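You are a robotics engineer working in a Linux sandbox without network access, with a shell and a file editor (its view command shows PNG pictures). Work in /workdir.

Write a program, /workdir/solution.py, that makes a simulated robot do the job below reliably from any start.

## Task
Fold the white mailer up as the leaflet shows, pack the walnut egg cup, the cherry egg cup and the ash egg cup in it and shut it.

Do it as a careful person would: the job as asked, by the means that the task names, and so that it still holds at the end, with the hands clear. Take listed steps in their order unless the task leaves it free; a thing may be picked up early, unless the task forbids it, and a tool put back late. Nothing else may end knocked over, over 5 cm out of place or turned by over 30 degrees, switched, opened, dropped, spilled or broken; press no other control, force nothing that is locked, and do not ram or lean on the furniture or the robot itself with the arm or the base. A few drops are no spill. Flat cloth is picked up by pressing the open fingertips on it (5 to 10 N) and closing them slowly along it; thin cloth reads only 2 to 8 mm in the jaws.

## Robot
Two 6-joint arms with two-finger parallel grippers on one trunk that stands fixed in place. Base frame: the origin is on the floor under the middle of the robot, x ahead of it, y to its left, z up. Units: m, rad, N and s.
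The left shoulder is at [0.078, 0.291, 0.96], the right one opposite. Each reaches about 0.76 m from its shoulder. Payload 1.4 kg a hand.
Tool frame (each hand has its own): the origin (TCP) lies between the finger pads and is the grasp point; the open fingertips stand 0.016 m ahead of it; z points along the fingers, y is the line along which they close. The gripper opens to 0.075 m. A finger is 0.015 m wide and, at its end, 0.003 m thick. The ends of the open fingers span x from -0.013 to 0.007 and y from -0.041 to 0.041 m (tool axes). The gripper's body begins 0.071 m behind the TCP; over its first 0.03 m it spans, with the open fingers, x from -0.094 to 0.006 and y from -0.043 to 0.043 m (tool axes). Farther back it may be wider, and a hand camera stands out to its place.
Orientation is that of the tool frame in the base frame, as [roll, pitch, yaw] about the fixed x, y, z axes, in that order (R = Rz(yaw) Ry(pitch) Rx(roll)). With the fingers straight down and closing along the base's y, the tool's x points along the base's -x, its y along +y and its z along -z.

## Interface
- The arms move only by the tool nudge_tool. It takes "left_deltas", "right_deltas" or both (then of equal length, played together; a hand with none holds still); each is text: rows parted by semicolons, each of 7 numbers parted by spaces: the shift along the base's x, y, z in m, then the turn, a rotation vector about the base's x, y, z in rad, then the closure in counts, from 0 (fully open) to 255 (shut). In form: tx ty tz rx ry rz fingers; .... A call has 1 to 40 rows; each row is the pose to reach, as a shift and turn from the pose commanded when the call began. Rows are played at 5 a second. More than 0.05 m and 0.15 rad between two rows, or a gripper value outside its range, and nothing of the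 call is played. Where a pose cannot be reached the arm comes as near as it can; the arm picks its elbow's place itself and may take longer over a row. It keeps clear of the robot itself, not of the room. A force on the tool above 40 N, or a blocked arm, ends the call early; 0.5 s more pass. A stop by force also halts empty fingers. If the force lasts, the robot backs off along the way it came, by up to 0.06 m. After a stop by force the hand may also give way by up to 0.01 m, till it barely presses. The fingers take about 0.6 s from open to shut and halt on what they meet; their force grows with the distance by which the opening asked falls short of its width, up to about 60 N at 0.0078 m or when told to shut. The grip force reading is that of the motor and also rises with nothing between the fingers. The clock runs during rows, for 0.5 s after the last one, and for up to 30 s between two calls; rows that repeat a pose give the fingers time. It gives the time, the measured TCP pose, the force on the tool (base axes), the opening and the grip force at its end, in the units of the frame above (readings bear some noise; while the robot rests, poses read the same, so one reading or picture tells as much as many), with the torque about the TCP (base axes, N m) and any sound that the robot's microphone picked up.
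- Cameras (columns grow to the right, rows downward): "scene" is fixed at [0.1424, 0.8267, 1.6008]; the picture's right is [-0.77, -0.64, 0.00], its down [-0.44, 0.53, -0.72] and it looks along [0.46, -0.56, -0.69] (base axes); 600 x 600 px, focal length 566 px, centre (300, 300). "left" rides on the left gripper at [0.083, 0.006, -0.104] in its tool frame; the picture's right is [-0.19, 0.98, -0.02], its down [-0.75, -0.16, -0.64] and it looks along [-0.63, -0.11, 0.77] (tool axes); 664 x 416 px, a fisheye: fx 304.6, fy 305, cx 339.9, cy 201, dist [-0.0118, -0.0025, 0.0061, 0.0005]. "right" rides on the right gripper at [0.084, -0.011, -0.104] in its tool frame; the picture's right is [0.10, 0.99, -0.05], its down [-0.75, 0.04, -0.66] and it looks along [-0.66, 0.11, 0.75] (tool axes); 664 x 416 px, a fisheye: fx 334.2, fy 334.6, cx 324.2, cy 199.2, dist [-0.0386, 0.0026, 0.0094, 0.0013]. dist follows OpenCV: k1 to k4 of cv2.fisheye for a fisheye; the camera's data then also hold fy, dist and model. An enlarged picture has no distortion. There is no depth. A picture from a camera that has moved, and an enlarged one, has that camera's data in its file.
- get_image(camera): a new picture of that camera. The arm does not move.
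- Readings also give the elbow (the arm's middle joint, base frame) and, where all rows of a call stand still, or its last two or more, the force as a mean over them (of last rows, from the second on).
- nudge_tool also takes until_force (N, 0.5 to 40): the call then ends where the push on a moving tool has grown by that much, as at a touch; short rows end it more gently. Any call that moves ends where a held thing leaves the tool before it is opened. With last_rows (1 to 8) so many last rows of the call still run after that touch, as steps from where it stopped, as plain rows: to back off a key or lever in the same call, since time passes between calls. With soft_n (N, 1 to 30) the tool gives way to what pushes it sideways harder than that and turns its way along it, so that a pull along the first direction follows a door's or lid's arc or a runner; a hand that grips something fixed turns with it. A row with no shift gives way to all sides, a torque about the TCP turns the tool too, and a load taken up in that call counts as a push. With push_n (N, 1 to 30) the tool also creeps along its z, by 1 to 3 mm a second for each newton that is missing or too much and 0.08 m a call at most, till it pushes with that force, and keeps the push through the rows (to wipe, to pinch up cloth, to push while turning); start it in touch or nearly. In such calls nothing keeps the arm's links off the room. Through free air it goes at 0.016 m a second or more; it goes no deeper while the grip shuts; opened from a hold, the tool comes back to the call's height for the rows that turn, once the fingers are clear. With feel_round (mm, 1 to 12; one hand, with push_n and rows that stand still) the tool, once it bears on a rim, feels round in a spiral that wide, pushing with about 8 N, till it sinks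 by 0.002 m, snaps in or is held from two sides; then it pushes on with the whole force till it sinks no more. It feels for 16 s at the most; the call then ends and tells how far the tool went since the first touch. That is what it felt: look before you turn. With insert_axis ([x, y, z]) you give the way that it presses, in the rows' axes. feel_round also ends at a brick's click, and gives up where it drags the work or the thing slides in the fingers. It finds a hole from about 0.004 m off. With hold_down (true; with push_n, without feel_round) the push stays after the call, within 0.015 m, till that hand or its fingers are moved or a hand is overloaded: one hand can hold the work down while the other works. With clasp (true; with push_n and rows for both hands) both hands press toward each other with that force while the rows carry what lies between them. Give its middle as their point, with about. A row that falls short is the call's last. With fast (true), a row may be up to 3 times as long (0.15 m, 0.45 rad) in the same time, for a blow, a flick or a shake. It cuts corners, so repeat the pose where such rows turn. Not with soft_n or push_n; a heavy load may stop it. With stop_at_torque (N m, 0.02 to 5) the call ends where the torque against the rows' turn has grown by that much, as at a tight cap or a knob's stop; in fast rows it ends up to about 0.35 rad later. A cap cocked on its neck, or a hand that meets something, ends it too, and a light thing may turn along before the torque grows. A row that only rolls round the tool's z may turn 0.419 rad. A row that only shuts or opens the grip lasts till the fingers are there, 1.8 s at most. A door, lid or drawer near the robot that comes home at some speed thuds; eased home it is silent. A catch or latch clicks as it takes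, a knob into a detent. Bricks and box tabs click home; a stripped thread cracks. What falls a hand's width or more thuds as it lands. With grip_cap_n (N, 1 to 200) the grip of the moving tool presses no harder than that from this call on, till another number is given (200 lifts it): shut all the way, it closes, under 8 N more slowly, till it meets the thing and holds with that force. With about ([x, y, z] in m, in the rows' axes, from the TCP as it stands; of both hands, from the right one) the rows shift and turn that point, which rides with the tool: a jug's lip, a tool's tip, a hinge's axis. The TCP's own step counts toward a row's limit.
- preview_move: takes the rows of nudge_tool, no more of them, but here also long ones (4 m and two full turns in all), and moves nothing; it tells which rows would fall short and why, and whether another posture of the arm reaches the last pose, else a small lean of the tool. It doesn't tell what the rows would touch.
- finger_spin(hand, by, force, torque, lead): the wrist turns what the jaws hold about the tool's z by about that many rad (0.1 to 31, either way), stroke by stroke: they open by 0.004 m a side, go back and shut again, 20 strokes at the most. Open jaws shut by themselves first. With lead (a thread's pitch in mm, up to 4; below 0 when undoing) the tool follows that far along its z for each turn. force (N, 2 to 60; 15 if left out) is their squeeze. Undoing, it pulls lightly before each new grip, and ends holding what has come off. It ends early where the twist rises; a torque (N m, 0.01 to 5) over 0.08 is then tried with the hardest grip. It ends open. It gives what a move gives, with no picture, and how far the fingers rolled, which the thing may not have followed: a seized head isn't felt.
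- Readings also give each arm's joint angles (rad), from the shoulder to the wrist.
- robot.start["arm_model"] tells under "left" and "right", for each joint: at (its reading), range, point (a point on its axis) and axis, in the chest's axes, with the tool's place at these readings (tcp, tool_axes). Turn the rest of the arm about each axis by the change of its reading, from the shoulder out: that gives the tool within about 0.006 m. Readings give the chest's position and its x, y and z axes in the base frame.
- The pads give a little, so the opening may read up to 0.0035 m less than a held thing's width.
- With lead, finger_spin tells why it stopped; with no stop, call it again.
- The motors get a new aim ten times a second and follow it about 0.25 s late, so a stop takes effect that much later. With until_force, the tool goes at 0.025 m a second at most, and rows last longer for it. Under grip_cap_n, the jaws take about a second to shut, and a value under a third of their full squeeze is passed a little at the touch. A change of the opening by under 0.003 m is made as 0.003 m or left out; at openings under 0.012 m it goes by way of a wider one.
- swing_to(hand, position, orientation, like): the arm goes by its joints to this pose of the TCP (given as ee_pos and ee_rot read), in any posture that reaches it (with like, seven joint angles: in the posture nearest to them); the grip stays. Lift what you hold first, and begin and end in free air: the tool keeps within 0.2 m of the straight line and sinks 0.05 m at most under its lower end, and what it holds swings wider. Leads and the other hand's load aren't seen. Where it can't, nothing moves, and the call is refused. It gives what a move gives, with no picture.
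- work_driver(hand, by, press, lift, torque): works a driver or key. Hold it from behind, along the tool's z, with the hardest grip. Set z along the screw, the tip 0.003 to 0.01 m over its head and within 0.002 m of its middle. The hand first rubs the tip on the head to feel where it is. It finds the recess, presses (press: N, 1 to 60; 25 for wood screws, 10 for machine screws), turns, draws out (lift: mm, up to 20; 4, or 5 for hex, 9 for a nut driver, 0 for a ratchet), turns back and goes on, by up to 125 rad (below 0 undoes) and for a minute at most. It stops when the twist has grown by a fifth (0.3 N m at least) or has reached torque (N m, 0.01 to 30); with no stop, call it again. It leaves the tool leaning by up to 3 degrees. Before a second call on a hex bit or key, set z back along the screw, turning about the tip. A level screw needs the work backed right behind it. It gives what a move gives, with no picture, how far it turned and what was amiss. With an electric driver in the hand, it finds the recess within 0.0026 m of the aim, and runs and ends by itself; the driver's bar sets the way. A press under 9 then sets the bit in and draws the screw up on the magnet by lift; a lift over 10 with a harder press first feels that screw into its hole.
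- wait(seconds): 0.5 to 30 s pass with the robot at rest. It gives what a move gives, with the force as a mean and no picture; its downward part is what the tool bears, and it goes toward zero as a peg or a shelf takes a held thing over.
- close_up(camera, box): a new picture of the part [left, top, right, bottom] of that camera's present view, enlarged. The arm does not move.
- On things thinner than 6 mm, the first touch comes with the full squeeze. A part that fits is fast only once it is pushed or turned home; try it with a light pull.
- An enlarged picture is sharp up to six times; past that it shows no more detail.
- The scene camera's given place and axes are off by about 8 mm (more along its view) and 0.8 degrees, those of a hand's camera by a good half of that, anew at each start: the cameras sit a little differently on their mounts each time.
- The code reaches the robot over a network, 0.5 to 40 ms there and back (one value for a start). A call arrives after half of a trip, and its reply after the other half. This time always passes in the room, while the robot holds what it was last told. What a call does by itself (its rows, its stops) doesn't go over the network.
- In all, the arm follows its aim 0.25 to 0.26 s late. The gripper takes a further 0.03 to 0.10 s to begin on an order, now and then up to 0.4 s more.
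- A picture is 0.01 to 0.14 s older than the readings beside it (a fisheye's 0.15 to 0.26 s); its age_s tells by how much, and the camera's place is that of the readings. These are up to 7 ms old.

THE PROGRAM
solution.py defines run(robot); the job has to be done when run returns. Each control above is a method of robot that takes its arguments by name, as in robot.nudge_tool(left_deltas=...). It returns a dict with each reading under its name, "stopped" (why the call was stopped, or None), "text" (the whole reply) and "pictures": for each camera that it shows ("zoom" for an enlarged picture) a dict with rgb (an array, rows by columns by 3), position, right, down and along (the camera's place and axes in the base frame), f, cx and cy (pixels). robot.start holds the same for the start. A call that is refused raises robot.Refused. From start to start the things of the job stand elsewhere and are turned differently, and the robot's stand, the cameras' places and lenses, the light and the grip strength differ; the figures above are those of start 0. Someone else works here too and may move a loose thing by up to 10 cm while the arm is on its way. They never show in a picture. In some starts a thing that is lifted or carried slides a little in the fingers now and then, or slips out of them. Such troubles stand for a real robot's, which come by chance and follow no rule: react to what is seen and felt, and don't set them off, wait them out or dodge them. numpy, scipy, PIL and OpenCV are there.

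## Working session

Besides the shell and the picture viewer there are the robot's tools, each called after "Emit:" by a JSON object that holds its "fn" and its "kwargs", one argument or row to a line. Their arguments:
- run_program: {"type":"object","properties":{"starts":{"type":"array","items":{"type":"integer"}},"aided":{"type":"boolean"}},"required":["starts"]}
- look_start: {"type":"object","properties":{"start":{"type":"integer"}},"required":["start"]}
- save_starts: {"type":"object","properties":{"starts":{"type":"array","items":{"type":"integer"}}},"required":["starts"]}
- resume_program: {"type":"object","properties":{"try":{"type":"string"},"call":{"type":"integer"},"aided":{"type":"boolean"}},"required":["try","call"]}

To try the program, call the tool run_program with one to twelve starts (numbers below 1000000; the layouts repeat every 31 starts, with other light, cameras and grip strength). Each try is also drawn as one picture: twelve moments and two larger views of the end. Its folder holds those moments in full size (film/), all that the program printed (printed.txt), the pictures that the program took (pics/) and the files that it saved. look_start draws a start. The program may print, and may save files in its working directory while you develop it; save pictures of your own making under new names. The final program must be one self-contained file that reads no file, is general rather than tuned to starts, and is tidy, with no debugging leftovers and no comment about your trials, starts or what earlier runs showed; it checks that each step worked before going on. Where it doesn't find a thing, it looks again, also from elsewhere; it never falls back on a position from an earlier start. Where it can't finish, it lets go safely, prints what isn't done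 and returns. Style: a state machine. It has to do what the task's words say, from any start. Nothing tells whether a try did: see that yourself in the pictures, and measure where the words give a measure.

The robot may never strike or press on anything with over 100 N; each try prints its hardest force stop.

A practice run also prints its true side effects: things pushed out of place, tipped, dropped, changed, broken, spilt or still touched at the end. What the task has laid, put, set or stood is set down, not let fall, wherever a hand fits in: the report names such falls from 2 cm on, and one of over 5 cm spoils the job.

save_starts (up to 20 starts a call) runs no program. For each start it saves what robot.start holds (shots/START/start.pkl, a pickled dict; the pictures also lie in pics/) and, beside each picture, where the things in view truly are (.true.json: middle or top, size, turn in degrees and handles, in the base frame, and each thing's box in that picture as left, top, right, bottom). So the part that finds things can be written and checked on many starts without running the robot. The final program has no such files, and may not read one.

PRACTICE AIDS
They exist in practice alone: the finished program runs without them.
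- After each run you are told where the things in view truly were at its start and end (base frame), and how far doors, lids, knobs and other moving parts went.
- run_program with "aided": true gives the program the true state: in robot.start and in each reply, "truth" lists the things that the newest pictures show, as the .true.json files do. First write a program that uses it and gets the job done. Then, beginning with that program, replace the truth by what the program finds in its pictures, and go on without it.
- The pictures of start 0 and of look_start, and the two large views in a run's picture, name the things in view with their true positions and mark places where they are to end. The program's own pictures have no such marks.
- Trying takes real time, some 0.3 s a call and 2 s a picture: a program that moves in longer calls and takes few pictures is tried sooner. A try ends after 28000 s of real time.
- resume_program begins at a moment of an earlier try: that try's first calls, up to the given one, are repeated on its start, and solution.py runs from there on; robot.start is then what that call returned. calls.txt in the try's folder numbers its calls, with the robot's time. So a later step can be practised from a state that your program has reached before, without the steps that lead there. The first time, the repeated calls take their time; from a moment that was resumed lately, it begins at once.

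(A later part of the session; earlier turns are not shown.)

```bash
cd /workdir && cat src/68_tasks.py
```

```text
class Tasks(Moves):
    """Each fold as a motion with its options, and the ways to hold the mailer meanwhile."""
    TRAY_HOLDS = [("front", {"front": 94}, (x, -95), heading, -1, 7) for x, heading in ((45, 135), (35, 145), (45, 125))]

    def presses(self, *spots):
        return [(spot, toward, lean, camera) for lean in (25, 38, 12) for spot in spots for toward in (30, 0, 65)
                for camera in (90, 45, 135)]

    def carry_task(self, side, frames):
        def motion(heading):
            lifted = [shifted(frame, 4 * Z) for frame in [self.mailer.frame, *frames]]
            states = [Mailer(frame, self.mailer.angles) for frame in [self.mailer.frame, *lifted, frames[-1]]]
            keys = self.pinching(side, "front", states, (45, -82), heading, -1)
            return keys + [withdrawn(keys[-1], 48)]

        return Task(side, motion, [(110,), (125,), (140,), (90,)])

    def fork_task(self, side):
        s = SIGN[side]
        options = [(s * 50, s * toward, tilt * toward, lean, 118) for lean in (14, 11, 9) for toward in (1, -1) for tilt in (15, 30)]
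        return Task(side, self.forking, options, self.pressing, self.presses((50, -15), (70, 10)))

    def front_task(self, side):
        def motion(lean, back):
            r, angles = attitude(side, 0, lean, 0), np.linspace(max(self.mailer.angles["front"] - 15, 35), 165, 9)
            return self.sweeping("front", (SIGN[side] * 60, -100), angles, turn(X, back) @ r, turn(X, 12) @ r)

        options = [(lean, back) for back in (12, 4, -4) for lean in (25, 35, 15)]
        return Task(side, motion, options, self.pressing, self.presses((50, 25), (70, 35)))

    def back_tasks(self, side):
        """While the wing of a flat blank is taken, the front wall is held; while the wall is swung, the flat card."""
        options = [(spot, heading, *wing) for wing in ((15, 0, -15), (15, 5, -8))
                   for spot, heading in (((95, 190), 195), ((95, 190), 180), ((90, 165), 195))]
        task = Task(side, functools.partial(self.swinging, side), options, self.pressing, self.presses((130, -20)))
        if self.mailer.angles["back"] >= 20:
            return [task]
        pinches = [("front", {}, (45, -80), heading, -1, 0) for heading in (110, 125, 140)]
        return [task._replace(brace=self.clamping, holds=pinches, roll=12, during=slice(7)), task._replace(during=slice(6, None))]

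    def ear_task(self, side, wall):
        name = f"{side} {wall} ear"

        def motion(first, last):
            return self.sweeping(name, (SIGN[side] * 130, 76 if wall == "back" else -72),
                                 np.linspace(self.mailer.angles[name] - 20 - min(self.doubt[name], 10), 155, 7), attitude(side, *first), attitude(side, *last))

        options = {"front": [((toward, 30, camera), (20, 32, 80)) for camera in (10, 30) for toward in (40, 20, 0)],
                   "back": [((25, 52, 118), (75, 40, 95)), ((25, 52, 118), (55, 36, 95)), ((15, 42, 100), (40, 33, 95))]}
        holds = [("front", {"front": 76}, (45, -92), heading, -1, 4) for heading in (110, 125, 135)]
        return Task(side, motion, options[wall], self.clamping, holds)

    def upright_task(self, side, goal):
        options = [("front", {"front": goal}, (45, -92), heading, -1, 5) for heading in (110, 125, 135)]
        return Task(side, functools.partial(self.clamping, side), options)

    def wall_task(self, side, first):
        other = OTHER[side]
        holds = [(other + " outer", {}, (112, 0), heading, 1, 8) for heading in (160, 145, 175)]
        if first:
            ear = other + " back ear"
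            holds = [(ear, {"back": 90, ear: 90}, (122, 93), heading, 1, 8) for heading in (235, 225, 245)]
        return Task(side, functools.partial(self.wiping, side), [(20,), (10,), (30,)], self.clamping, holds,
                    0 if self.sprung(side) else 11)

    def straddle_task(self, side):
        return Task(side, functools.partial(self.straddling, side), [(20,), (10,), (30,)])

    def seat_task(self, side):
        return Task(side, functools.partial(self.seating, side), [(lean, tilt) for lean in (52, 45) for tilt in (15, 25, 5)])

    def wing_task(self, side):
        path = [(8, 0), (8, 30), (8, 60), (8, 90), (8, 115), (4, 62)]
        return Task(side, functools.partial(self.twisting, side, side + " wing", path, (106, 188)), [(225,), (210,), (240,)],
                    self.clamping, self.TRAY_HOLDS)

    def squeeze_task(self, side, goal):
        options = [(heading, lean, flip) for lean in (10, 0, -10) for heading in (210, 225, 195) for flip in (1, -1)]
        return Task(side, functools.partial(self.squeezing, side, goal), options, self.clamping, self.TRAY_HOLDS)

    def tuck_task(self, side):
        path = [(0, 20), (-25, 60), (-45, 95), (-60, 115), (-33, 62)]
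        return Task(side, functools.partial(self.twisting, side, "tuck", path, (25, 252)), [(225,), (240,), (255,)],
                    self.clamping, self.TRAY_HOLDS)

    def cup_task(self, side, spot):
        def motion(roll, lean):
            return self.gripping(apply(self.mailer.frame, spot), roll, lean, 56)

        return Task(side, motion, [(roll, lean) for lean in (24, 36, 12) for roll in range(0, 360, 15)])

    def lid_task(self, side):
        def motion(lean):
            r = attitude(side, 0, lean, 90)
            keys = self.sweeping("lid", (0, 205), np.linspace(self.mailer.angles["lid"] - 5, 90, 3), r, r)
            return [key._replace(touching=NAMES) for key in keys + [keys[-1]._replace(way=keys[-1].way._replace(force=-7 * Z))]]

        return Task(side, motion, [(15,), (30,)])

    def shut_task(self, side):
        def motion(tilt, back):
            return self.catching(side, tilt, back) + self.shutting(side, tilt)

        return Task(side, motion, [(45, -36), (45, -30), (52, -30)], self.clamping, self.TRAY_HOLDS, 0, slice(9))
```

```bash
cd /workdir && cat src/70_job.py src/90_run.py
```

```text
# ---------------------------------------------------------------- the job

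class Job(Porter):
    """A state machine: each state looks whether its step is done, else works at it once; it gives the next state."""
    STEPS = {"find_mailer": 3, "survey": 4, "clear_cups": 10, "fold_front": 8, "fold_back": 6, "fold_ears": 12,
             "fold_walls": 12, "fold_wings": 18, "fold_tuck": 10, "pack": 18, "shut": 7, "check_lid": 7, "leave": 3}
    CUP_SPOTS = np.array([(-50, -6, CARD), (0, 12, CARD), (50, -6, CARD)])

    def __init__(self, robot):
        super().__init__(robot)
        self.calibrated, self.tries = set(), Counter()

    def work(self, state="find_mailer"):
        troubled = False
        while state != "done":
            self.tries[state] += 1
            if self.tries[state] > self.STEPS[state]:
                return self.give_up(state)
            try:
                if troubled:
                    self.recover()
                state, troubled = getattr(self, state)(), False
            except Exception as trouble:
                print(f"{state}: {trouble}")
                troubled = True
        print("The mailer is folded, packed and shut.")

    def free_hands(self, look=False):
        for side in list(self.holding)[::-1]:
            arm = self.arms[side]
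            if arm.laden and arm.opening > 20:
                self.travel(side, self.taken_from[0], 0)
                self.set_down(side, self.taken_from[1])
            arm.laden = False
            self.let_go(side)
        if look:
            self.locate("scene")
        for side in SIDES * 2:
            with contextlib.suppress(Trouble):
                self.park(side)

    def recover(self):
        self.doubt.update(dict.fromkeys(set().union(*self.rivals), 25))
        if self.bench:
            self.free_hands(look=not self.caution)
        if not self.caution:
            self.inspect("right")
            self.search_cups()

    def give_up(self, state):
            if self.bench:
                self.free_hands()
        steps = list(self.STEPS)
        print("Not done:", ", ".join(step.replace("_", " ") for step in steps[steps.index(state):]))

    def work_frames(self):
        """Places between the arms, with the lid pointing away from the robot or a little to its left."""
        return [self.on_table(y, depth + more, yaw) for yaw, more in ((-90, 0), (-62, 25))
                for y in (40, 80, 0, 115, -40) for depth in (100, 84, 120)]

    def lid_frames(self):
        """The same places, first those that suit packing and shutting."""
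        return sorted(self.work_frames(), key=lambda frame: (-round(Mailer(frame).yaw()), abs(frame[1, 3] + 10)))

    def begin(self, task, gap=0, reach=48):
        self.make_room(self.work_frames(), task)
        return self.prepare(task, gap, reach)

    def find_mailer(self):
        self.belief = Belief()
        view = self.view("scene")
        self.mailer, self.album = Mailer(find_blank(view, range(680, 820, 30))[1]), []
        self.belief.put(self.mailer.frame)
        fit = self.fit("scene", view)
        self.bench = Bench([view], self.mailer.frame)
        self.free_hands()
        return "survey" if fit else "find_mailer"

    def survey(self):
        for side in SIDES:
            if side not in self.calibrated:
                self.calibrate(side)
                self.calibrated.add(side)
        self.free_hands()
        self.look("scene")
        for view, camera in self.album:
            view.camera = self.mailer.frame @ camera
        self.bench, self.caution = Bench([view for view, _ in self.album], self.mailer.frame), 0
        self.search_cups()
        return "clear_cups"

    def calibrate_mount(self, side):
        """Finds the hand camera's true place from its own fingertips, seen against the blank."""
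        arm = self.arms[side]
        tips = np.array([[6, s * (OPEN / 2 + 0.8), 16] for s in (-1, 1)])

        def worth(view, q):
            eye = view.camera[:3, 3]
            around = view.project(apply(arm.chain.forward(q)[0], tips))[:, None] + np.mgrid[-50:51:20, -50:51:20].reshape(2, -1).T
            return np.isfinite(cast(self.mailer.placements(), eye, view.rays(around.reshape(-1, 2))).min(0)).mean() \
                - 0.01 * np.linalg.norm(q - arm.q)

        for _ in range(4):
            self.vantage(side, apply(self.mailer.frame, 20 * Y), worth, (230, 330), 50)
            view = self.view(side)
            pixels = [find_fingertip(view, p) for p in apply(arm.tool(), tips)]
            if all(p is not None for p in pixels):
                fit = least_squares(lambda d: (view.project(apply(arm.tool(), tips - d)) - pixels).ravel(), np.zeros(3))
                if np.abs(fit.fun).max() < 2.5 and np.linalg.norm(fit.x) < 32:
                    arm.mount = shifted(arm.mount, fit.x)
                    view.camera = arm.tool() @ arm.mount
                    return view
        raise Trouble(f"the {side} camera doesn't show the fingertips")

    def calibrate(self, side):
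        arm = self.arms[side]
        self.park(OTHER[side])
        good = bool(self.fit(side, self.calibrate_mount(side)))

        def worth(view, q):
            spread = self.belief.expect(side, arm.chain.sensitivity(q), arm.chain.forward(q)[0][:3, 3])[1]
            return np.linalg.slogdet(spread)[1] + min(len(Outline(view, self.mailer).index), 330) / 15

        for _ in range(9):
            self.vantage(side, apply(self.mailer.frame, 20 * Y), worth, (200, 350))
            good += bool(self.look(side))
            if good == 5:
                return
        raise Trouble(f"the {side} camera doesn't show the mailer")

    def clear_cups(self):
        """Sets the cups aside, where the hands won't meet them while they fold."""
        if not any(-335 < foot[1] < 480 for foot in self.cups):
            return "fold_front"
        foot = self.choose_cup(lambda foot: (foot[1] <= -335, foot[1]))
        spots = [self.on_table(y, depth)[:3, 3] for y in (-400, -485, 540) for depth in (70, 155, 240)]
        spots = [spot for spot in spots
                 if self.bench.clearance(spot) > 70 and all(np.linalg.norm(spot - other) > 78 for other in self.cups)]
        self.move_cup(foot, sorted(spots, key=lambda spot: np.linalg.norm(spot - foot)), 20)
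        return "clear_cups"

    def fold_front(self):
        angle, side = self.mailer.angles["front"], "right"
        if angle > 84 - max(self.tries["fold_front"] - 4, 0):
            return "fold_back"
        yaw = np.degrees(np.arctan2(-self.bench.inward[0], self.bench.inward[1]))
        frames = [self.on_table(y, depth, yaw) for y in range(-100, 400, 15) for depth in (88, 80, 96)]
        frames.sort(key=lambda frame: abs(frame[1, 3] - self.mailer.frame[1, 3]) / 20
                    - min(self.leeway(Mailer(frame)), 35) + abs(self.bench.depth(frame[:3, 3]) - 88))
        tasks = [self.fork_task(side)] * int(angle < 30) + [self.front_task(side)]
        self.make_room(frames[:30], *tasks)
        keys = self.prepare(tasks[0])
        if angle < 30:
            self.intend({"front": 56}, 24)
            self.follow(side, keys)
        else:
            self.intend({"front": 86}, 12)
            self.expect({f"{end} front ear": -15 for end in SIDES}, 10)
            self.follow(side, keys)
            self.move(side, keys[-1].way._replace(force=-8 * Z))
            self.wait(20)
            self.follow(side, keys[:3:-1])
        self.inspect(side)
        return "fold_front"

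    def fold_back(self):
        side = "right"
        if self.mailer.angles["back"] > 70 - 2 * self.tries["fold_back"]:
            return "fold_ears"
        tasks = self.back_tasks(side)
        frames = [self.on_table(y, depth, yaw) for yaw in (-110, -100, -120) for depth in (55, 75, 35)
                  for y in sorted(range(10, 260, 40), key=lambda y: abs(y - self.mailer.frame[1, 3]))]
        self.make_room(frames, *tasks)
        keys = self.prepare(tasks[0], 36, 60)
        if tasks[0].roll:
            self.lift_wing(side, keys, *tasks)
        else:
            self.follow(side, keys[:7])
        self.check_pinch(side)
        self.expect({"back": 77}, 25)
        self.expect({"lid": -20, side + " wing": -5}, 9)
        self.follow(side, keys[7:12])
        self.wait(15)
        self.follow(side, keys[12:13])
        self.inspect(side)
        return "fold_back"

    def lift_wing(self, side, keys, taking, swinging):
        """The other hand rolls the blank so that the jaws can take the wing, and then holds the blank down."""
        helper = OTHER[side]
        press = self.later_hold(swinging)
        held = self.arms[helper].aimed()
        self.move(helper, self.rolling(helper, held, taking.roll))
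        try:
            self.follow(side, keys[:6])
        finally:
            self.play({helper: self.arms[helper].rows([Way(held)]), side: self.arms[side].rows([keys[6].way])})
        self.intend({"back": 12, "lid": 4, side + " wing": 14}, 5)
        self.hold(helper, swinging.brace, press)

    def fold_ears(self):
        for side, wall in itertools.product(SIDES, ("front", "back")):
            name = f"{side} {wall} ear"
            if self.mailer.angles[name] < 80:
                keys = self.begin(self.ear_task(side, wall), 0, 70)
                self.intend({name: 90}, 36)
                self.follow(side, keys)
                self.wait(10)
                self.follow(side, keys[:3:-1])
                self.inspect(side, "back")
                return "fold_ears"
        return "fold_walls"

    def fold_walls(self):
        if len(self.seated) == 2:
            return "fold_wings"
        side = "left" if "right" in self.seated else "right"
        outer, top, inner = (self.mailer.angles[name] for name in side_wall(side))
        if outer > 78 and top + inner > 160:
            self.tries[side + " wall"] += 1
            (self.press_wall if self.tries[side + " wall"] % 2 else self.pinch_wall)(side)
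        elif self.seated or 85 < self.mailer.angles["front"] < 95:
            self.wipe_wall(side)
        else:
            self.set_front(OTHER[side])
            return "fold_walls"
        if self.heard.count("click") >= 2:
            self.seated.add(side)
            self.expect(self.locked(), LOCKED)
            self.rivals = []
        self.inspect(side, "front", "back")
        return "fold_walls"

    def set_front(self, side):
        keys = self.begin(self.upright_task(side, 92), 36)
        self.intend({"front": 88}, 6)
        self.follow(side, keys)
        self.wait(10)
        self.inspect(side)

    def wipe_wall(self, side):
        task, helper = self.wall_task(side, not self.seated), OTHER[side]
        keys = self.begin(task, 24, 80)
        self.heard, self.tries[side + " wall"] = "", 0
        self.intend_wall(side)
        if task.roll:
            held, push = self.arms[helper].aimed(), self.arms[helper].push
            self.follow(side, keys[:2])
            self.move(helper, self.rolling(helper, held, task.roll))
            self.follow(side, keys[2:4])
            self.move(helper, Way(held), Way(held, force=push))
        self.follow(side, keys[4 if task.roll else 0:])
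        self.rock_wall(side)

    def intend_wall(self, side):
        """The next motion should leave a side wall doubled, but it may spring open."""
        self.rivals = [{}, side_wall(side, 51, 45, 55)]
        self.intend(side_wall(side), 12)
        self.doubt[side + " top"] = 1

    def pinch_wall(self, side):
        keys = self.begin(self.straddle_task(side), 24, 80)
        self.intend_wall(side)
        self.follow(side, keys)
        self.rock_wall(side)

    def rock_wall(self, side):
        """The jaws close gently on the doubled wall and rock it inward, which leads the tabs into their slots."""
        tool = self.arms[side].tool()
        for gap in (12, 8.5):
            self.move(side, *[Way(tool, gap)] * 4)
        self.move(side, *[Way(tool)] * 4, grip_cap_n=5)
        self.park(OTHER[side])
        tool = self.arms[side].tool()
        for tilt in (4, 8, 12, 0, 12, 0):
            rocked = about(apply(tool, TIP), turn(self.mailer.frame[:3, 1], -SIGN[side] * tilt))
            self.move(side, Way(rocked @ tool, force=-4 * Z))
        self.belief.loosen(8, 2)

    def press_wall(self, side):
        keys = self.begin(self.seat_task(side), 0, 10)
        self.intend_wall(side)
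        self.follow(side, keys + keys[1::-1])

    def fold_wings(self):
        for side in SIDES:
            name = side + " wing"
            if self.mailer.angles[name] < 42:
                self.twist(side, self.begin(self.wing_task(side), 32), name)
            elif self.mailer.angles[name] < 86:
                self.tries[name] += 1
                keys = self.begin(self.squeeze_task(side, min(154 + 6 * self.tries[name], 166)), 0, 50)
                self.intend({name: 92}, 14)
                self.follow(side, keys[:6])
                self.wait(10)
                self.follow(side, keys[6:-1])
                self.inspect(side, "lid")
            else:
                continue
            return "fold_wings"
        return "fold_tuck"

    def twist(self, side, keys, name):
        self.intend({"lid": keys[-1].mailer.angles["lid"]}, 12)
        self.intend({name: 61}, 22)
        self.follow(side, keys[:-2])
        self.wait(5)
        self.check_pinch(side)
        self.follow(side, keys[-2:-1])
        self.doubt.update({name: 3, "lid": 7})
        self.rivals = []
        self.inspect(side, "lid")

    def fold_tuck(self):
        """Also bends the lid back, as the hand that shuts it needs."""
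        if self.mailer.angles["tuck"] > 50 and self.mailer.angles["lid"] < min(self.tries["fold_tuck"], 6) - 20:
            self.packed = []  # Cups that are inside already may have slid, so they are looked for anew.
            return "pack"
        task = self.tuck_task("right")
        self.twist("right", self.begin(task, 32) if self.mailer.angles["lid"] < 7 else self.raise_lid(task), "tuck")
        return "fold_tuck"

    def raise_lid(self, task):
        """A lid that leans forward is led upright before the other hand has room to take hold; gives the keys that remain."""
        keys = self.begin(task._replace(brace=None), 32)
        self.follow(task.side, keys[:4])
        self.move(task.side, keys[4].way._replace(force=-2 * Z))
        self.intend({name: keys[4].mailer.angles[name] for name in ("lid", "tuck")}, 8)
        self.hold(OTHER[task.side], task.brace, self.later_hold(task))
        return keys[4:]

    def pack(self):
        if not self.packed:
            self.make_room(self.lid_frames(), self.shut_task("left"))
        self.search_cups()
        if not self.cups:
            self.inspect("right", "lid", "left wing", "right wing")
            return "shut" if min(self.mailer.angles[side + " wing"] for side in SIDES) > 83 else "fold_wings"
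        foot = self.choose_cup(lambda foot: -foot[1])
        spot = max(self.CUP_SPOTS, key=lambda spot: min([45] + [np.linalg.norm(spot - other) for other in self.packed]))
        task = self.cup_task("left" if foot[1] > 200 else "right", spot)
        if not self.arrange(task).work:
            self.make_room(self.lid_frames(), task)
        self.move_cup(foot, [apply(self.mailer.frame, spot)], 72)
        return "pack"

    def shut(self):
        side, tuck = "left", self.mailer.angles["tuck"]
        if self.mailer.angles["lid"] > 70:
            return "check_lid"
        if self.mailer.angles["lid"] > -10:
            return "fold_tuck"
        self.make_room(self.lid_frames(), self.shut_task(side))
        arm, keys = self.arms[side], self.prepare(self.shut_task(side), OPEN, 100)
        for part in (keys[:9], keys[9:12], keys[12:14]):
            self.intend({"lid": 0.6 * part[-1].mailer.angles["lid"] - 24, "tuck": tuck + 5}, 10)
            self.follow(side, part, grip_cap_n=8)
            if arm.astray() > 15 or arm.opening > arm.gap + 6:
                print("shut: the lid doesn't follow the jaws")
                self.follow(side, self.releasing(side, self.holding[side][0][0]))
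                self.free_hands()
                self.inspect(side, "lid", "tuck")
                return "fold_tuck"
            self.park(OTHER[side])
        self.expect({"lid": 40}, 25)
        self.press_lid(side, keys[14:])
        return "check_lid"

    def press_lid(self, side, keys):
        self.follow(side, keys)
        self.wait(15)
        tool, gap = self.arms[side].tool(), self.arms[side].gap
        self.move(side, Way(tool, gap), Way(shifted(tool, 70 * Z), gap))

    def check_lid(self):
        side, shut = "left", dict.fromkeys(moving("lid"), 90)
        if not any(self.looks_shut(side, shut) for _ in range(2)):
            self.rivals = [shut]
            self.expect(shut | {"tuck": 65}, 10)
            self.expect({"lid": 15}, 28)
            self.inspect(side)
            return "shut"
        if self.mailer.angles["lid"] > 89 - 2 * self.tries["check_lid"]:
            return "leave"
        self.press_lid(side, self.begin(self.lid_task(side)))
        return "check_lid"

    def looks_shut(self, side, shut):
        """Whether a shut box fits a view from above, with plain card where the cups would show."""
        top = level(np.mgrid[-70:71:7, -42:43:7].reshape(2, -1).T, WALL)

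        def worth(view, q):
            rise = unit(apply(invert(self.mailer.frame), view.camera[:3, 3]) - top.mean(0))
            return 2 * view.shows(apply(self.mailer.frame, top * [1.4, 1.5, 1])).mean() - abs(rise[2] - 0.8) - 0.2 * rise[1]

        self.vantage(side, apply(self.mailer.frame, top.mean(0)), worth, (250, 350))
        mailer, view, self.rivals = self.mailer, self.view(side), []
        self.expect(shut, LOCKED)
        self.doubt["lid"] = 5
        if self.fit(side, view, TOUCHED):
            points = apply(self.mailer.frame, top)
            dark, pale = np.percentile(view.sample(view.pale, view.project(points))[view.shows(points)], [4, 85])
            if dark > 0.6 * pale and self.mailer.angles["lid"] > 70:
                return True
        self.mailer = self.mailer.folded(mailer.angles)
        return False

    def leave(self):
        for side in SIDES:
            self.park(side)
        return "done"


def run(robot):
    Job(robot).work()
```

```bash
cd /workdir && cat src/60_hands.py src/65_moves.py
```

```text
# ---------------------------------------------------------------- what the hands can do

Key = namedtuple("Key", "way mailer touching")
Plan = namedtuple("Plan", "margin option q swept")
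Task = namedtuple("Task", "side motion options brace holds roll during", defaults=(None, (), 0, slice(None)))
Team = namedtuple("Team", "margin work held")


def leaning(toward, degrees, camera):
    """Tool axes with the fingers down, the hand leaning toward one side and its camera on another."""
    return turn(np.cross(Z, unit(toward)), degrees) @ axes(-Z, camera)


def attitude(side, toward, lean, camera):
    """The same in the mailer's axes, for either side: bearings count from outward (0) by the front (90)."""
    outward, sense = X * SIGN[side], -SIGN[side]
    return leaning(turn(Z, sense * toward) @ outward, lean, turn(Z, sense * camera) @ outward)


def tip_at(point, r, tip=TIP):
    return pose(point - r @ tip, r)


def withdrawn(key, distance):
    return key._replace(way=Way(key.way.pose @ pose(-distance * Z), key.way.gap, pace=15))


def moving(crease):
    return [name for name, carried in zip(NAMES, CARRIED[crease]) if carried]


def backed(mailer, name, spot, r, finger=0):
    """The shut hand (axes r), or one finger of it, with its tip behind a spot of a panel and just touching it."""
    placed = mailer.placement(name)
    tool = tip_at(apply(placed, [spot[0], spot[1], 0]), r)
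    skin = np.where(FINGER_SKIN * Y * finger < 0, 0, FINGER_SKIN)
    skin = apply(invert(placed) @ tool, skin)
    under = panel_at(skin)
    return shifted(tool, -skin[under == NAMES.index(name), 2].max(initial=0) * placed[:3, 2])


def caged(mailer, name, spot, r, slack=0.0):
    """The jaws round a folded crease: one fingertip on a spot of the flap, the other finger behind its parent."""
    parent = PANELS[name].parent
    across = r[:, 1] @ mailer.placement(parent)[:3, 2]
    tool = backed(mailer, name, spot, r, np.sign(across))
    face = apply(invert(mailer.placement(parent)) @ tool, FINGER_SKIN * [1, 0, 1])
    over = (panel_at(face) == NAMES.index(parent)) | (FINGER_SKIN[:, 2] == TIP[2])
    gap = np.clip(face[over, 2].max() / abs(across) + slack, 0, OPEN)
    return Key(Way(tool @ pose(-np.sign(across) * gap / 2 * Y), gap, pace=5), mailer, moving(parent))


class Hands(Rig):
    """Plans motions for one or both hands, holds the mailer and moves it about."""
    ENOUGH, TIGHT = 8.0, -3.0

    def rate(self, side, keys, option=None):
        """How much room an arm has all through a motion; None if it can't make it."""
        arm, margin, swept, first = self.arms[side], 99.0, [], None
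        for way, mailer, touching in keys:
            q = self.posture(side, way.pose)
            if q is None:
                return None
            loaded = q + arm.give(q, np.array(way.force, float))
            if (loaded < arm.chain.limits[:, 0]).any() or (loaded > arm.chain.limits[:, 1]).any():
                return None
            first = q if first is None else first
            balls = arm.chain.balls(q, way.gap)
            margin = min(margin, self.room(balls) - 4, self.mailer.gap(balls) if q is first else mailer.gap(balls, touching))
            margin = min(margin, self.elbow_room(arm.nominal.balls(loaded, way.gap)))
            if way.force[2] < -3:
                margin = min(margin, self.bench.depth(apply(way.pose, TIP)) - 3)
            sunk = balls[balls[:, 2] < self.mailer.frame[2, 3] - 3]
            margin = (-self.bench.depth(sunk) - sunk[:, 3] - 5).min(initial=margin)
            swept.append(balls)
            if margin < self.TIGHT:
                return None
        return Plan(margin, option, first, np.array(swept))

    def plans(self, side, motion, options, others=None, count=1):
        """The first options under which a motion has room enough, else the roomiest."""
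        found = []
        for option in options:
            plan = self.rate(side, motion(*option), option)
            if plan and others is not None:
                plan = plan._replace(margin=min(plan.margin, ball_gap(np.vstack(plan.swept), others) - 10))
            found += [plan] if plan else []
            if sum(p.margin >= self.ENOUGH for p in found) >= count:
                break
        return sorted(found, key=lambda p: -min(p.margin, self.ENOUGH))[:count]

    def park(self, side):
        """Takes a hand aside, where its arm hides least of the mailer from the scene camera."""
        self.let_go(side)
        arm, view = self.arms[side], View(self.first_pictures["scene"])

        def shown(q):
            view.put(view.given, arm.chain.balls(q, OPEN))
            return view.shows(place(self.mailer.placements(), EDGE_PANEL, EDGE_POINT)).mean().round(1)

        spots = [np.array([x, -SIGN[side] * 550, 1000]) for x in ((240, 80) if side == "left" else (240,))]
        q = max((arm.nominal.guess(pose(spot, axes(-Z, arm.chain.points[0] - spot))) for spot in spots), key=shown)
        if np.abs(q - arm.q).max() > 0.1:
            self.travel(side, q, arm.gap)

    def vantage(self, side, target, worth, ranges=(190, 330), count=25):
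        """Takes a hand to where worth(view, q) is highest among random views of a target."""
        self.let_go(side)
        arm, found = self.arms[side], []
        other = self.arms[OTHER[side]].balls()
        view, home = View(self.first_pictures[side]), (arm.chain.points[0] - target) * [1, 1, 0]
        for _ in range(2500):
            lean, roll = self.random.normal(0, 75, 2)
            r = leaning(turn(Z, lean) @ home, self.random.uniform(0, 60), turn(Z, roll) @ home)
            sight = r @ arm.mount[:3, :3] @ unit([self.random.uniform(-0.4, 0.4), self.random.uniform(-0.35, 0), 1])
            tool = tip_at(target - self.random.uniform(*ranges) * sight, r, arm.mount[:3, 3])
            q = self.posture(side, tool) if tool[2, 3] > self.mailer.frame[2, 3] + 75 + self.caution else None
            if q is None:
                continue
            balls = arm.chain.balls(q, OPEN)
            if min(self.room(balls), min(self.mailer.gap(balls), ball_gap(balls, other) - 10) - self.caution) > 15:
                view.put(tool @ arm.mount, np.vstack([balls, other]))
                found.append((worth(view, q), q))
                if len(found) == count:
                    break
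        if not found:
            raise Trouble(f"the {side} hand finds no place to look from")
        self.travel(side, max(found, key=lambda entry: entry[0])[1], OPEN)

    def inspect(self, side, *names):
        """Lets go and looks at the mailer from where its place and some creases show best."""
        arm, names = self.arms[side], [name for name in set(names).union(*self.rivals) if not name.endswith(("top", "inner"))]

        def worth(view, q):
            pivot = arm.chain.forward(q)[0][:3, 3]
            fit = Fit(view, self.mailer, pivot, np.diag([25] * 3 + [0.0004] * 3), self.doubt)
            edges = Outline(view, self.mailer)
            jacobian = fit.jacobian(edges) * (np.where(edges.free, 0.6, 0.3) * np.minimum(edges.facing / 0.45, 1) ** 3)[:, None]
            doubt = np.degrees(np.sqrt(np.diag(np.linalg.inv(jacobian.T @ jacobian + fit.prior))[5:]))
            return (min(edges.free.sum(), 300) / 100 - sum(np.log(0.6 + doubt[NAMES.index(name)]) for name in names)
                    - 0.15 * np.linalg.norm(q - arm.q))

        for attempt, clear in enumerate((0.83, 0.78, 0.74, 0.7, 0.6)):
            self.doubt.update({name: max(self.doubt[name], min(4 * attempt, 9)) for name in NAMES[1:] if self.loose(name)})
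            self.doubt.update({name: max(self.doubt[name], 4) for name in names})
            self.vantage(side, apply(self.mailer.frame, [0, 20, 40]), worth, (250, 370))
            fit = self.locate(side)
            known = self.mailer.angles["lid"] > 80 or all(self.doubt[name] < 2.5 + attempt for name in names)
            if fit and fit.found.mean() > clear and known:
                self.rivals = []
                return
            if not fit:
                self.park(OTHER[side])
                self.locate("scene")
        raise Trouble("the mailer doesn't look as it should")

    def follow(self, side, keys, **options):
        """Plays keys; where the jaws shut, it makes sure that they hold the card before going on."""
        shut = next((k + 1 for k in range(1, len(keys)) if keys[k - 1].way.gap and not keys[k].way.gap), None)
        if not self.move(side, *(key.way for key in keys[:shut]), **options):
            raise Trouble(f"the {side} hand was stopped")
        if shut:
            self.check_pinch(side)
            self.follow(side, keys[shut:], **options)

    def check_pinch(self, side):
        if self.arms[side].opening < 0.3 * CARD:
            raise Trouble(f"no card is in the {side} jaws")

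    def approach(self, side, q, gap):
        """Takes a hand to the start of a motion and makes sure that the mailer is still where it was."""
        frame = self.mailer.frame
        self.travel(side, q, gap)
        self.settle(side)
        if not any(self.locate(camera) for camera in (side, OTHER[side], "scene")):
            raise Trouble("the mailer isn't to be seen where it was")
        if np.linalg.norm(difference(self.mailer.frame, frame) * [1, 1, 1, 150, 150, 150]) > 25:
            raise Trouble("the mailer has moved")

    def hold(self, side, brace, plan):
        self.let_go(side)
        self.approach(side, plan.q, brace(side, *plan.option)[0].way.gap)
        keys = brace(side, *plan.option)
        self.holding[side] = plan.option, keys[0].way.gap, 48
        self.follow(side, keys)
        self.expect({name: min(a, 90) for name, a in keys[-1].mailer.angles.items() if a != self.mailer.angles[name]}, 3)

    def let_go(self, side):
        """A hand that is at the card eases off, opens and draws back."""
        if side in self.holding:
            arm, (_, gap, reach) = self.arms[side], self.holding.pop(side)
            tool, gap = arm.tool(), max(gap, arm.gap)
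            outs = [shifted(tool, share * reach * unit(up * Z - tool[:3, 2])) for share in (1, 0.6) for up in (0, 0.7, 3)]
            out = next((out for out in outs if self.posture(side, out, 0.01) is not None), tool)
            self.move(side, *(Way(tool, width) for width in np.linspace(arm.gap, gap, 3)),
                      Way(shifted(tool, 0.3 * (out - tool)[:3, 3]), gap), Way(out, gap, pace=15), grip_cap_n=200)

    def rolling(self, side, tool, degrees):
        """Where a holding hand goes to lift the other hand's side of the mailer."""
        return Way(self.mailer.rolled(OTHER[side], degrees).frame @ invert(self.mailer.frame) @ tool)

    def arrange(self, task):
        """The roomiest plans for a task's working and holding hand."""
        helper, best = OTHER[task.side], Team(-99, None, None)
        kept = self.holding.get(helper, [None])[0]
        for work in self.plans(task.side, task.motion, task.options, count=3 if task.brace else 1):
            if not task.brace:
                return Team(work.margin, work, None)
            states = [key.mailer for key in task.motion(*work.option)[task.during]]

            def holding(*option):
                keys = task.brace(helper, *option)
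                way, mailer, touching = keys[-1]
                mine = {name: a for name, a in mailer.angles.items() if a != self.mailer.angles[name]}
                keys += [Key(self.rolling(helper, way.pose, task.roll), mailer.rolled(task.side, task.roll), touching)]
                return keys + [Key(way, mailer.folded(state.angles | mine), touching) for state in states[::-2]]

            holds = sorted(task.holds, key=lambda option: option != kept)
            for held in self.plans(helper, holding, holds, np.vstack(work.swept[task.during])):
                if min(work.margin, held.margin) > best.margin:
                    best = Team(min(work.margin, held.margin), work, held)
            if best.margin >= min(self.ENOUGH, work.margin):
                break
        return best

    def later_hold(self, task):
        """The plan for the holding hand once the working hand has begun."""
        held = self.arrange(task._replace(options=self.holding[task.side][:1])).held
        if not held:
            raise Trouble("no hand can hold the mailer")
        return held

    def prepare(self, task, gap=0, reach=48):
        """One hand takes hold, the other goes to its start; gives its keys. It will let go by gap and draw back by reach."""
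        side, helper = task.side, OTHER[task.side]
        margin, work, held = self.arrange(task)
        if margin < self.TIGHT:
            raise Trouble("the arms have no room")
        self.let_go(side)
        if not held:
            if helper in self.holding or ball_gap(self.arms[helper].balls(), np.vstack(work.swept)) < 40:
                self.park(helper)
        elif self.holding.get(helper, [None])[0] != held.option:
            if ball_gap(self.arms[side].balls(), np.vstack(held.swept)) < 40:
                self.park(side)
            self.hold(helper, task.brace, held)
        self.approach(side, work.q, task.motion(*work.option)[0].way.gap)
        self.holding[side] = work.option, gap, reach
        return task.motion(*work.option)


class Moves(Hands):
    """The motions that fold the mailer, each as a list of keys."""

    def pressing(self, side, spot, toward, lean, camera):
        """The shut fingertips press on a spot of the flat card."""
        r = attitude(side, toward, lean, camera)
        corner = TIP + X * 6 * np.clip(-8 * r[2, 0], -1, 1)
        tool = self.mailer.frame @ tip_at([SIGN[side] * spot[0], spot[1], CARD], r, corner)
        ways = [Way(shifted(tool, Z * 70), pace=25), Way(shifted(tool, Z * 10), pace=15), Way(tool, pace=5),
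                Way(tool, force=-18 * Z)]
        return [Key(way, self.mailer, ()) for way in ways]

    def dragging(self, side, frames, spot, lean):
        """The shut fingertips press on the flat card and slide it through the frames; they creep ahead on it."""
        points = np.array([apply(frame, [*spot, CARD]) for frame in frames])
        home = (self.arms[side].chain.points[0] - points[0]) * [1, 1, 0]
        r = leaning(home if lean > 35 else -SIGN[side] * Y, lean, home)
        tool = tip_at(points[0], r, TIP + X * 6 * np.clip(-8 * r[2, 0], -1, 1))
        ways = [Way(shifted(tool, Z * 60), pace=25), Way(shifted(tool, Z * 8), pace=15), Way(tool, pace=4), Way(tool, 0, -6.5 * Z)]
        for step in np.diff(points, axis=0):
            ways.append(Way(shifted(ways[-1].pose, 1.15 * step), 0, 3.6 * step / max(np.linalg.norm(step), 4) - 6.5 * Z))
        return [Key(way, self.mailer, ()) for way in ways]

    def pinching(self, side, name, states, spot, heading, flip):
        """The jaws pass round a panel, shut and lead it through the states; the grip is given as for the right side."""
        s = SIGN[side]
        along = turn(Z, 90 + s * (heading - 90)) @ X
        middle = 2 * CARD if name.endswith("outer") else CARD / 2
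        grip = tip_at([s * spot[0], spot[1], middle], axes(along, s * flip * np.cross(Z, along)))
        tools = [state.placement(name) @ grip for state in states]
        tools[0] = about(apply(tools[0], TIP), rotvec(np.cross(tools[0][:3, 1], tools[1][:3, 1]))) @ tools[0]
        ways = [Way(tools[0] @ pose(-45 * Z), 36, pace=15), Way(tools[0], 36), Way(tools[0], 14)] + [Way(t) for t in tools]
        touching = moving(name) + [PANELS[name].parent] + [other for other in NAMES if other.endswith("ear")]
        return [Key(way, state, touching) for way, state in zip(ways, states[:1] * 3 + states)]

    def clamping(self, side, name, angles, spot, heading, flip, down):
        """The jaws pinch an upright panel, set some creases by it and bear down."""
        keys = self.pinching(side, name, [self.mailer, self.mailer.folded(angles)], spot, heading, flip)
        return keys + [keys[-1]._replace(way=keys[-1].way._replace(force=-down * Z))]

    def forking(self, x, toward, tilt, lean, goal):
        """One open finger reaches under the overhanging front wall and folds it up."""
        r = turn(X, lean) @ leaning(toward * X, tilt, toward * X)
        corner = TIP + [6 * np.sign(tilt), -OPEN / 2 * np.sign(r[1, 1]), 0]
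        frame, panel, down = self.mailer.frame, PANELS["front"], turn(X, lean) @ -Z

        def key(angle, push=0.0, lift=1.2, off=(0, 0, 0), pace=5):
            out, depth = turn(panel.axis, angle) @ panel.out, np.interp(angle, [0, 45], [OPEN * down[1], 9])
            point = panel.at + x * X + WALL * out + depth * (down if angle < 90 - lean else -out) + off
            force = lift * np.cross(panel.axis, out) - push * out
            return Key(Way(frame @ tip_at(point, r, corner), OPEN, frame[:3, :3] @ force, pace),
                       self.mailer.folded({"front": angle}), moving("front"))

        return [key(0, 0, 0, [0, -10, 40], 15), key(0, 0, -2.5, [0, -10, 0]), key(0, 5, -2.5), key(15, 4.5), key(30, 3.5),
                key(45, 2.5), key(65, 1), key(90), key(goal), key(70, 0, 0, [0, -3, 3]), key(70, 0, 0, [0, -6, 50], 12)]

    def sweeping(self, crease, spot, angles, first, last):
        """The shut fingers push a panel round its crease, while the hand turns from one attitude to another."""
        keys = []
        for share, angle in zip(np.linspace(0, 1, len(angles)), angles):
            state = self.mailer.folded({crease: angle})
            r = self.mailer.frame[:3, :3] @ rotvec(share * logrot(last @ first.T)) @ first
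            tool = backed(state, crease, spot, r)
            sunk = self.mailer.frame[2, 3] + CARD - apply(tool, FINGER_SKIN)[:, 2].min()
            keys.append(Key(Way(shifted(tool, max(sunk, 0) * Z), pace=6), state, [crease]))
        return [Key(Way(keys[0].way.pose @ pose(-65 * Z), pace=15), self.mailer, ())] + keys

    def swinging(self, side, spot, heading, first, middle, last):
        """The jaws pinch a wing of the rolled blank and swing the back wall over by it."""
        name, now = side + " wing", self.mailer.angles["back"]
        states = [self.mailer.rolled(side, 12).folded({name: first}) if now < 20 else self.mailer] * 2
        for back, lid in ((20, 0), (55, -12), (85, -22), (110, -32), (130, -42), (150, -52), (82, -15)):
            wing = np.interp(back, [20, 60, 105], [max(12, first), middle, last])
            states.append(self.mailer.folded({"back": back, "lid": lid, name: wing}) if now < back else self.mailer)
        keys = self.pinching(side, name, states, spot, heading, 1)
        for k, key in enumerate(keys[6:-1], 6):
            force = key.mailer.placement("back")[:3, 2] * key.mailer.angles["back"] / 50
            keys[k] = key._replace(way=key.way._replace(force=force))
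        return [withdrawn(keys[0], 25)._replace(mailer=self.mailer)] + keys + [withdrawn(keys[-1], 48)]

    def sprung(self, side):
        """Whether a side flap has been rolled in before."""
        return self.mailer.angles[side + " top"] + self.mailer.angles[side + " inner"] > 50

    def wiping(self, side, tilt):
        """The fingers scoop up a side flap; one keeps the outer wall upright while the other rolls the inner wall in."""
        s, keys = SIGN[side], []
        names = [f"{side} {part}" for part in ("outer", "top", "inner", "front ear", "back ear")]
        flat = [(235, 80, 55, 0, 0, 0, 0, 0), (222, 30, 55, 0, 0, 0, 0, 0), (183, 32, 55, 0, 0, 0, 20, 0),
                (174, 42, 55, 0, 0, 0, 28, 0), (158, 60, 45, 10, 0, 0, 45, 0), (128, 90, 30, 48, 0, 0, 68, 4),
                (88, 96, 30, 48, 0.5, 0, 85, 10), (60, 83, 30, 52, 1, 1, 90, 25), (48, 57, 30, 54, 0, 1.5, 90, 45),
                (59, 29, 15, 38, 0, 1.5, 90, 67), (68, 18, 0, 28, 0, 2, 90, 80), (70, 6, 0, 26, 0, 2, 90, 82)]
        sprung = [(125, 125, 50, 75, 0, 0, 45, 45), (95, 88, 50, 75, 0, 0, 45, 45), (68, 88, 48, 75, 0.5, 0, 50, 50),
                  (31, 84, 35, 75, 1.5, 0, 88, 55), (46, 52, 15, 48, 1.5, 0, 90, 58), (53, 32, 0, 40, 1.5, 0.3, 90, 67),
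                  (65, 18, 0, 28, 1, 1, 90, 80), (70, 6, 0, 26, 0, 2, 90, 82)]
        for x, z, lean, gap, inward, down, outer, inner in sprung if self.sprung(side) else flat:
            r = turn(Y, s * lean) @ attitude(side, 90, tilt, 90)
            tool = self.mailer.frame @ tip_at([s * x, -5, z], r, TIP + [6, -gap / 2 * np.sign(r[0, 1]) * s, 0])
            way = Way(tool, gap, self.mailer.frame[:3, :3] @ [-s * inward, 0, -down], 5)
            keys.append(Key(way, self.mailer.folded(dict(zip(names, (outer, inner, inner)))), names))
        return keys

    def straddling(self, side, tilt):
        """The jaws come down over a doubled wall."""
        key = self.wiping(side, tilt)[-1]
        return [withdrawn(key, 85), key]

    def seating(self, side, lean, tilt, y=0):
        """The flank of the shut fingers presses on the inner edge of a doubled wall's top."""
        r = turn(Y, SIGN[side] * lean) @ attitude(side, 90, tilt, 90)
        tool = self.mailer.frame @ tip_at([SIGN[side] * 85.5, y, 56.5], r, np.array([-4, -5 * np.sign(r[2, 1]), -1]))
        ways = [Way(shifted(tool, 45 * Z)), Way(shifted(tool, 6 * Z))] + [Way(tool, force=-force * Z, pace=3) for force in (4, 9)]
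        return [Key(way, self.mailer, [*side_wall(side), side + " front ear", side + " back ear"]) for way in ways]

    def twisting(self, side, name, path, spot, heading):
        """The jaws pinch a flap of the lid and lead it along a path of lid and flap angles."""
        states = [self.mailer.folded({"lid": lid, name: max(flap, min(self.mailer.angles[name], 60))}) for lid, flap in path]
        keys = self.pinching(side, name, [self.mailer] + states, spot, heading, 1)
        return keys + [withdrawn(keys[-1], 48)]

    def squeezing(self, side, goal, heading, lean, flip):
        """The jaws squeeze a wing toward the lid."""
        name, s = side + " wing", SIGN[side]
        along, now = turn(Z, 90 + s * (heading - 90)) @ X, self.mailer.angles[name]
        r = self.mailer.placement("lid")[:3, :3] @ turn(Y, s * lean) @ axes(along, s * flip * np.cross(Z, along))
        steps = [(now - 20, 22), (now, 18), (max(now, 90), 14), (125, 8), (goal, 0), (120, 8), (90, 20)]
        keys = [caged(self.mailer.folded({name: angle}), name, (s * 116, 185), r, slack) for angle, slack in steps]
        return [withdrawn(keys[0], 30)] + keys + [withdrawn(keys[-1], 50)]

    def astride(self, side, tilt, name, table):
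        """The jaws astride the tuck flap's crease, one fingertip on a spot of the lid or the flap. Each row has the lid's
        and the flap's angle, the hand's lean, that spot, the gap, and the force toward the lid's hinge and downward."""
        keys = []
        for lid, tuck, lean, spot, gap, inward, down in table:
            state, r = self.mailer.folded({"lid": lid, "tuck": tuck}), turn(X, lean) @ attitude(side, 0, tilt, 0)
            finger = np.sign(r[1, 1]) * (1 if name == "lid" else -1)
            tool = backed(state, name, (0, spot), state.frame[:3, :3] @ r, finger) @ pose(-finger * gap / 2 * Y)
            keys.append(Key(Way(tool, gap, -inward * state.placement("lid")[:3, 1] - down * Z, 4), state, NAMES))
        return keys

    def catching(self, side, tilt, back):
        """A fingertip, leaning forward so that it bites, folds the tuck flap in; the other one swings behind the lid."""
        lid, tuck = self.mailer.angles["lid"], self.mailer.angles["tuck"]
        keys = self.astride(side, tilt, "tuck", [
            (lid, tuck - 15, lid + 39, 264, 47, 0, 0), (lid, tuck, lid + 39, 264, 47, 0, 0),
            (lid + 3, 80, lid + 39, 264, 47, 1.5, 0), (lid + 7, 100, lid + 39, 263, 47, 1.5, 0),
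            (-20, 101, back, 261, 47, 1.3, 0), (-16, 108, back, 258, 40, 1.3, 0), (-8, 116, -30, 257, 36, 1.5, 0),
            (5, 118, -25, 256, 36, 2, 0)])
        return [withdrawn(keys[0], 30)] + keys

    def shutting(self, side, tilt):
        """The jaws lead the caught flap in behind the front wall and open; the rear finger pushes the lid home."""
        return self.astride(side, tilt, "lid", [
            (22, 118, -8, 197, 36, 2, 0), (38, 118, 8, 197, 36, 2, 0), (50, 118, 20, 197, 36, 1, 0),
            (64, 118, 34, 197, 36, 0, 0), (77, 118, 47, 197, 36, 0, 0), (77, 110, 35, 197, 39, 0, 0.5),
            (77, 100, 22, 197, 43, 0, 1), (77, 100, 12, 197, 48, 0, 1), (79, 100, 12, 197, 61, 0, 1),
            (90, 90, 12, 197, 61, 0, 1), (90, 90, 12, 197, 61, 0, 6)])

    def releasing(self, side, tilt):
        """The jaws lead the lid back to where it rests and open."""
        return self.astride(side, tilt, "lid", [(22, 118, 0, 197, 45, 0, 0), (10, 80, 15, 197, OPEN, 0, 0)])

    def gripping(self, foot, roll, lean, gap):
        """The open jaws come down round a cup."""
        toward = turn(Z, roll) @ X
        tool = tip_at(foot + CUP_GRIP * Z, leaning(toward, lean, toward), PAD)
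        return [Key(Way(shifted(tool, up * Z), gap, pace=pace), self.mailer, ()) for up, pace in ((70, 15), (30, 10), (0, 6))]
```

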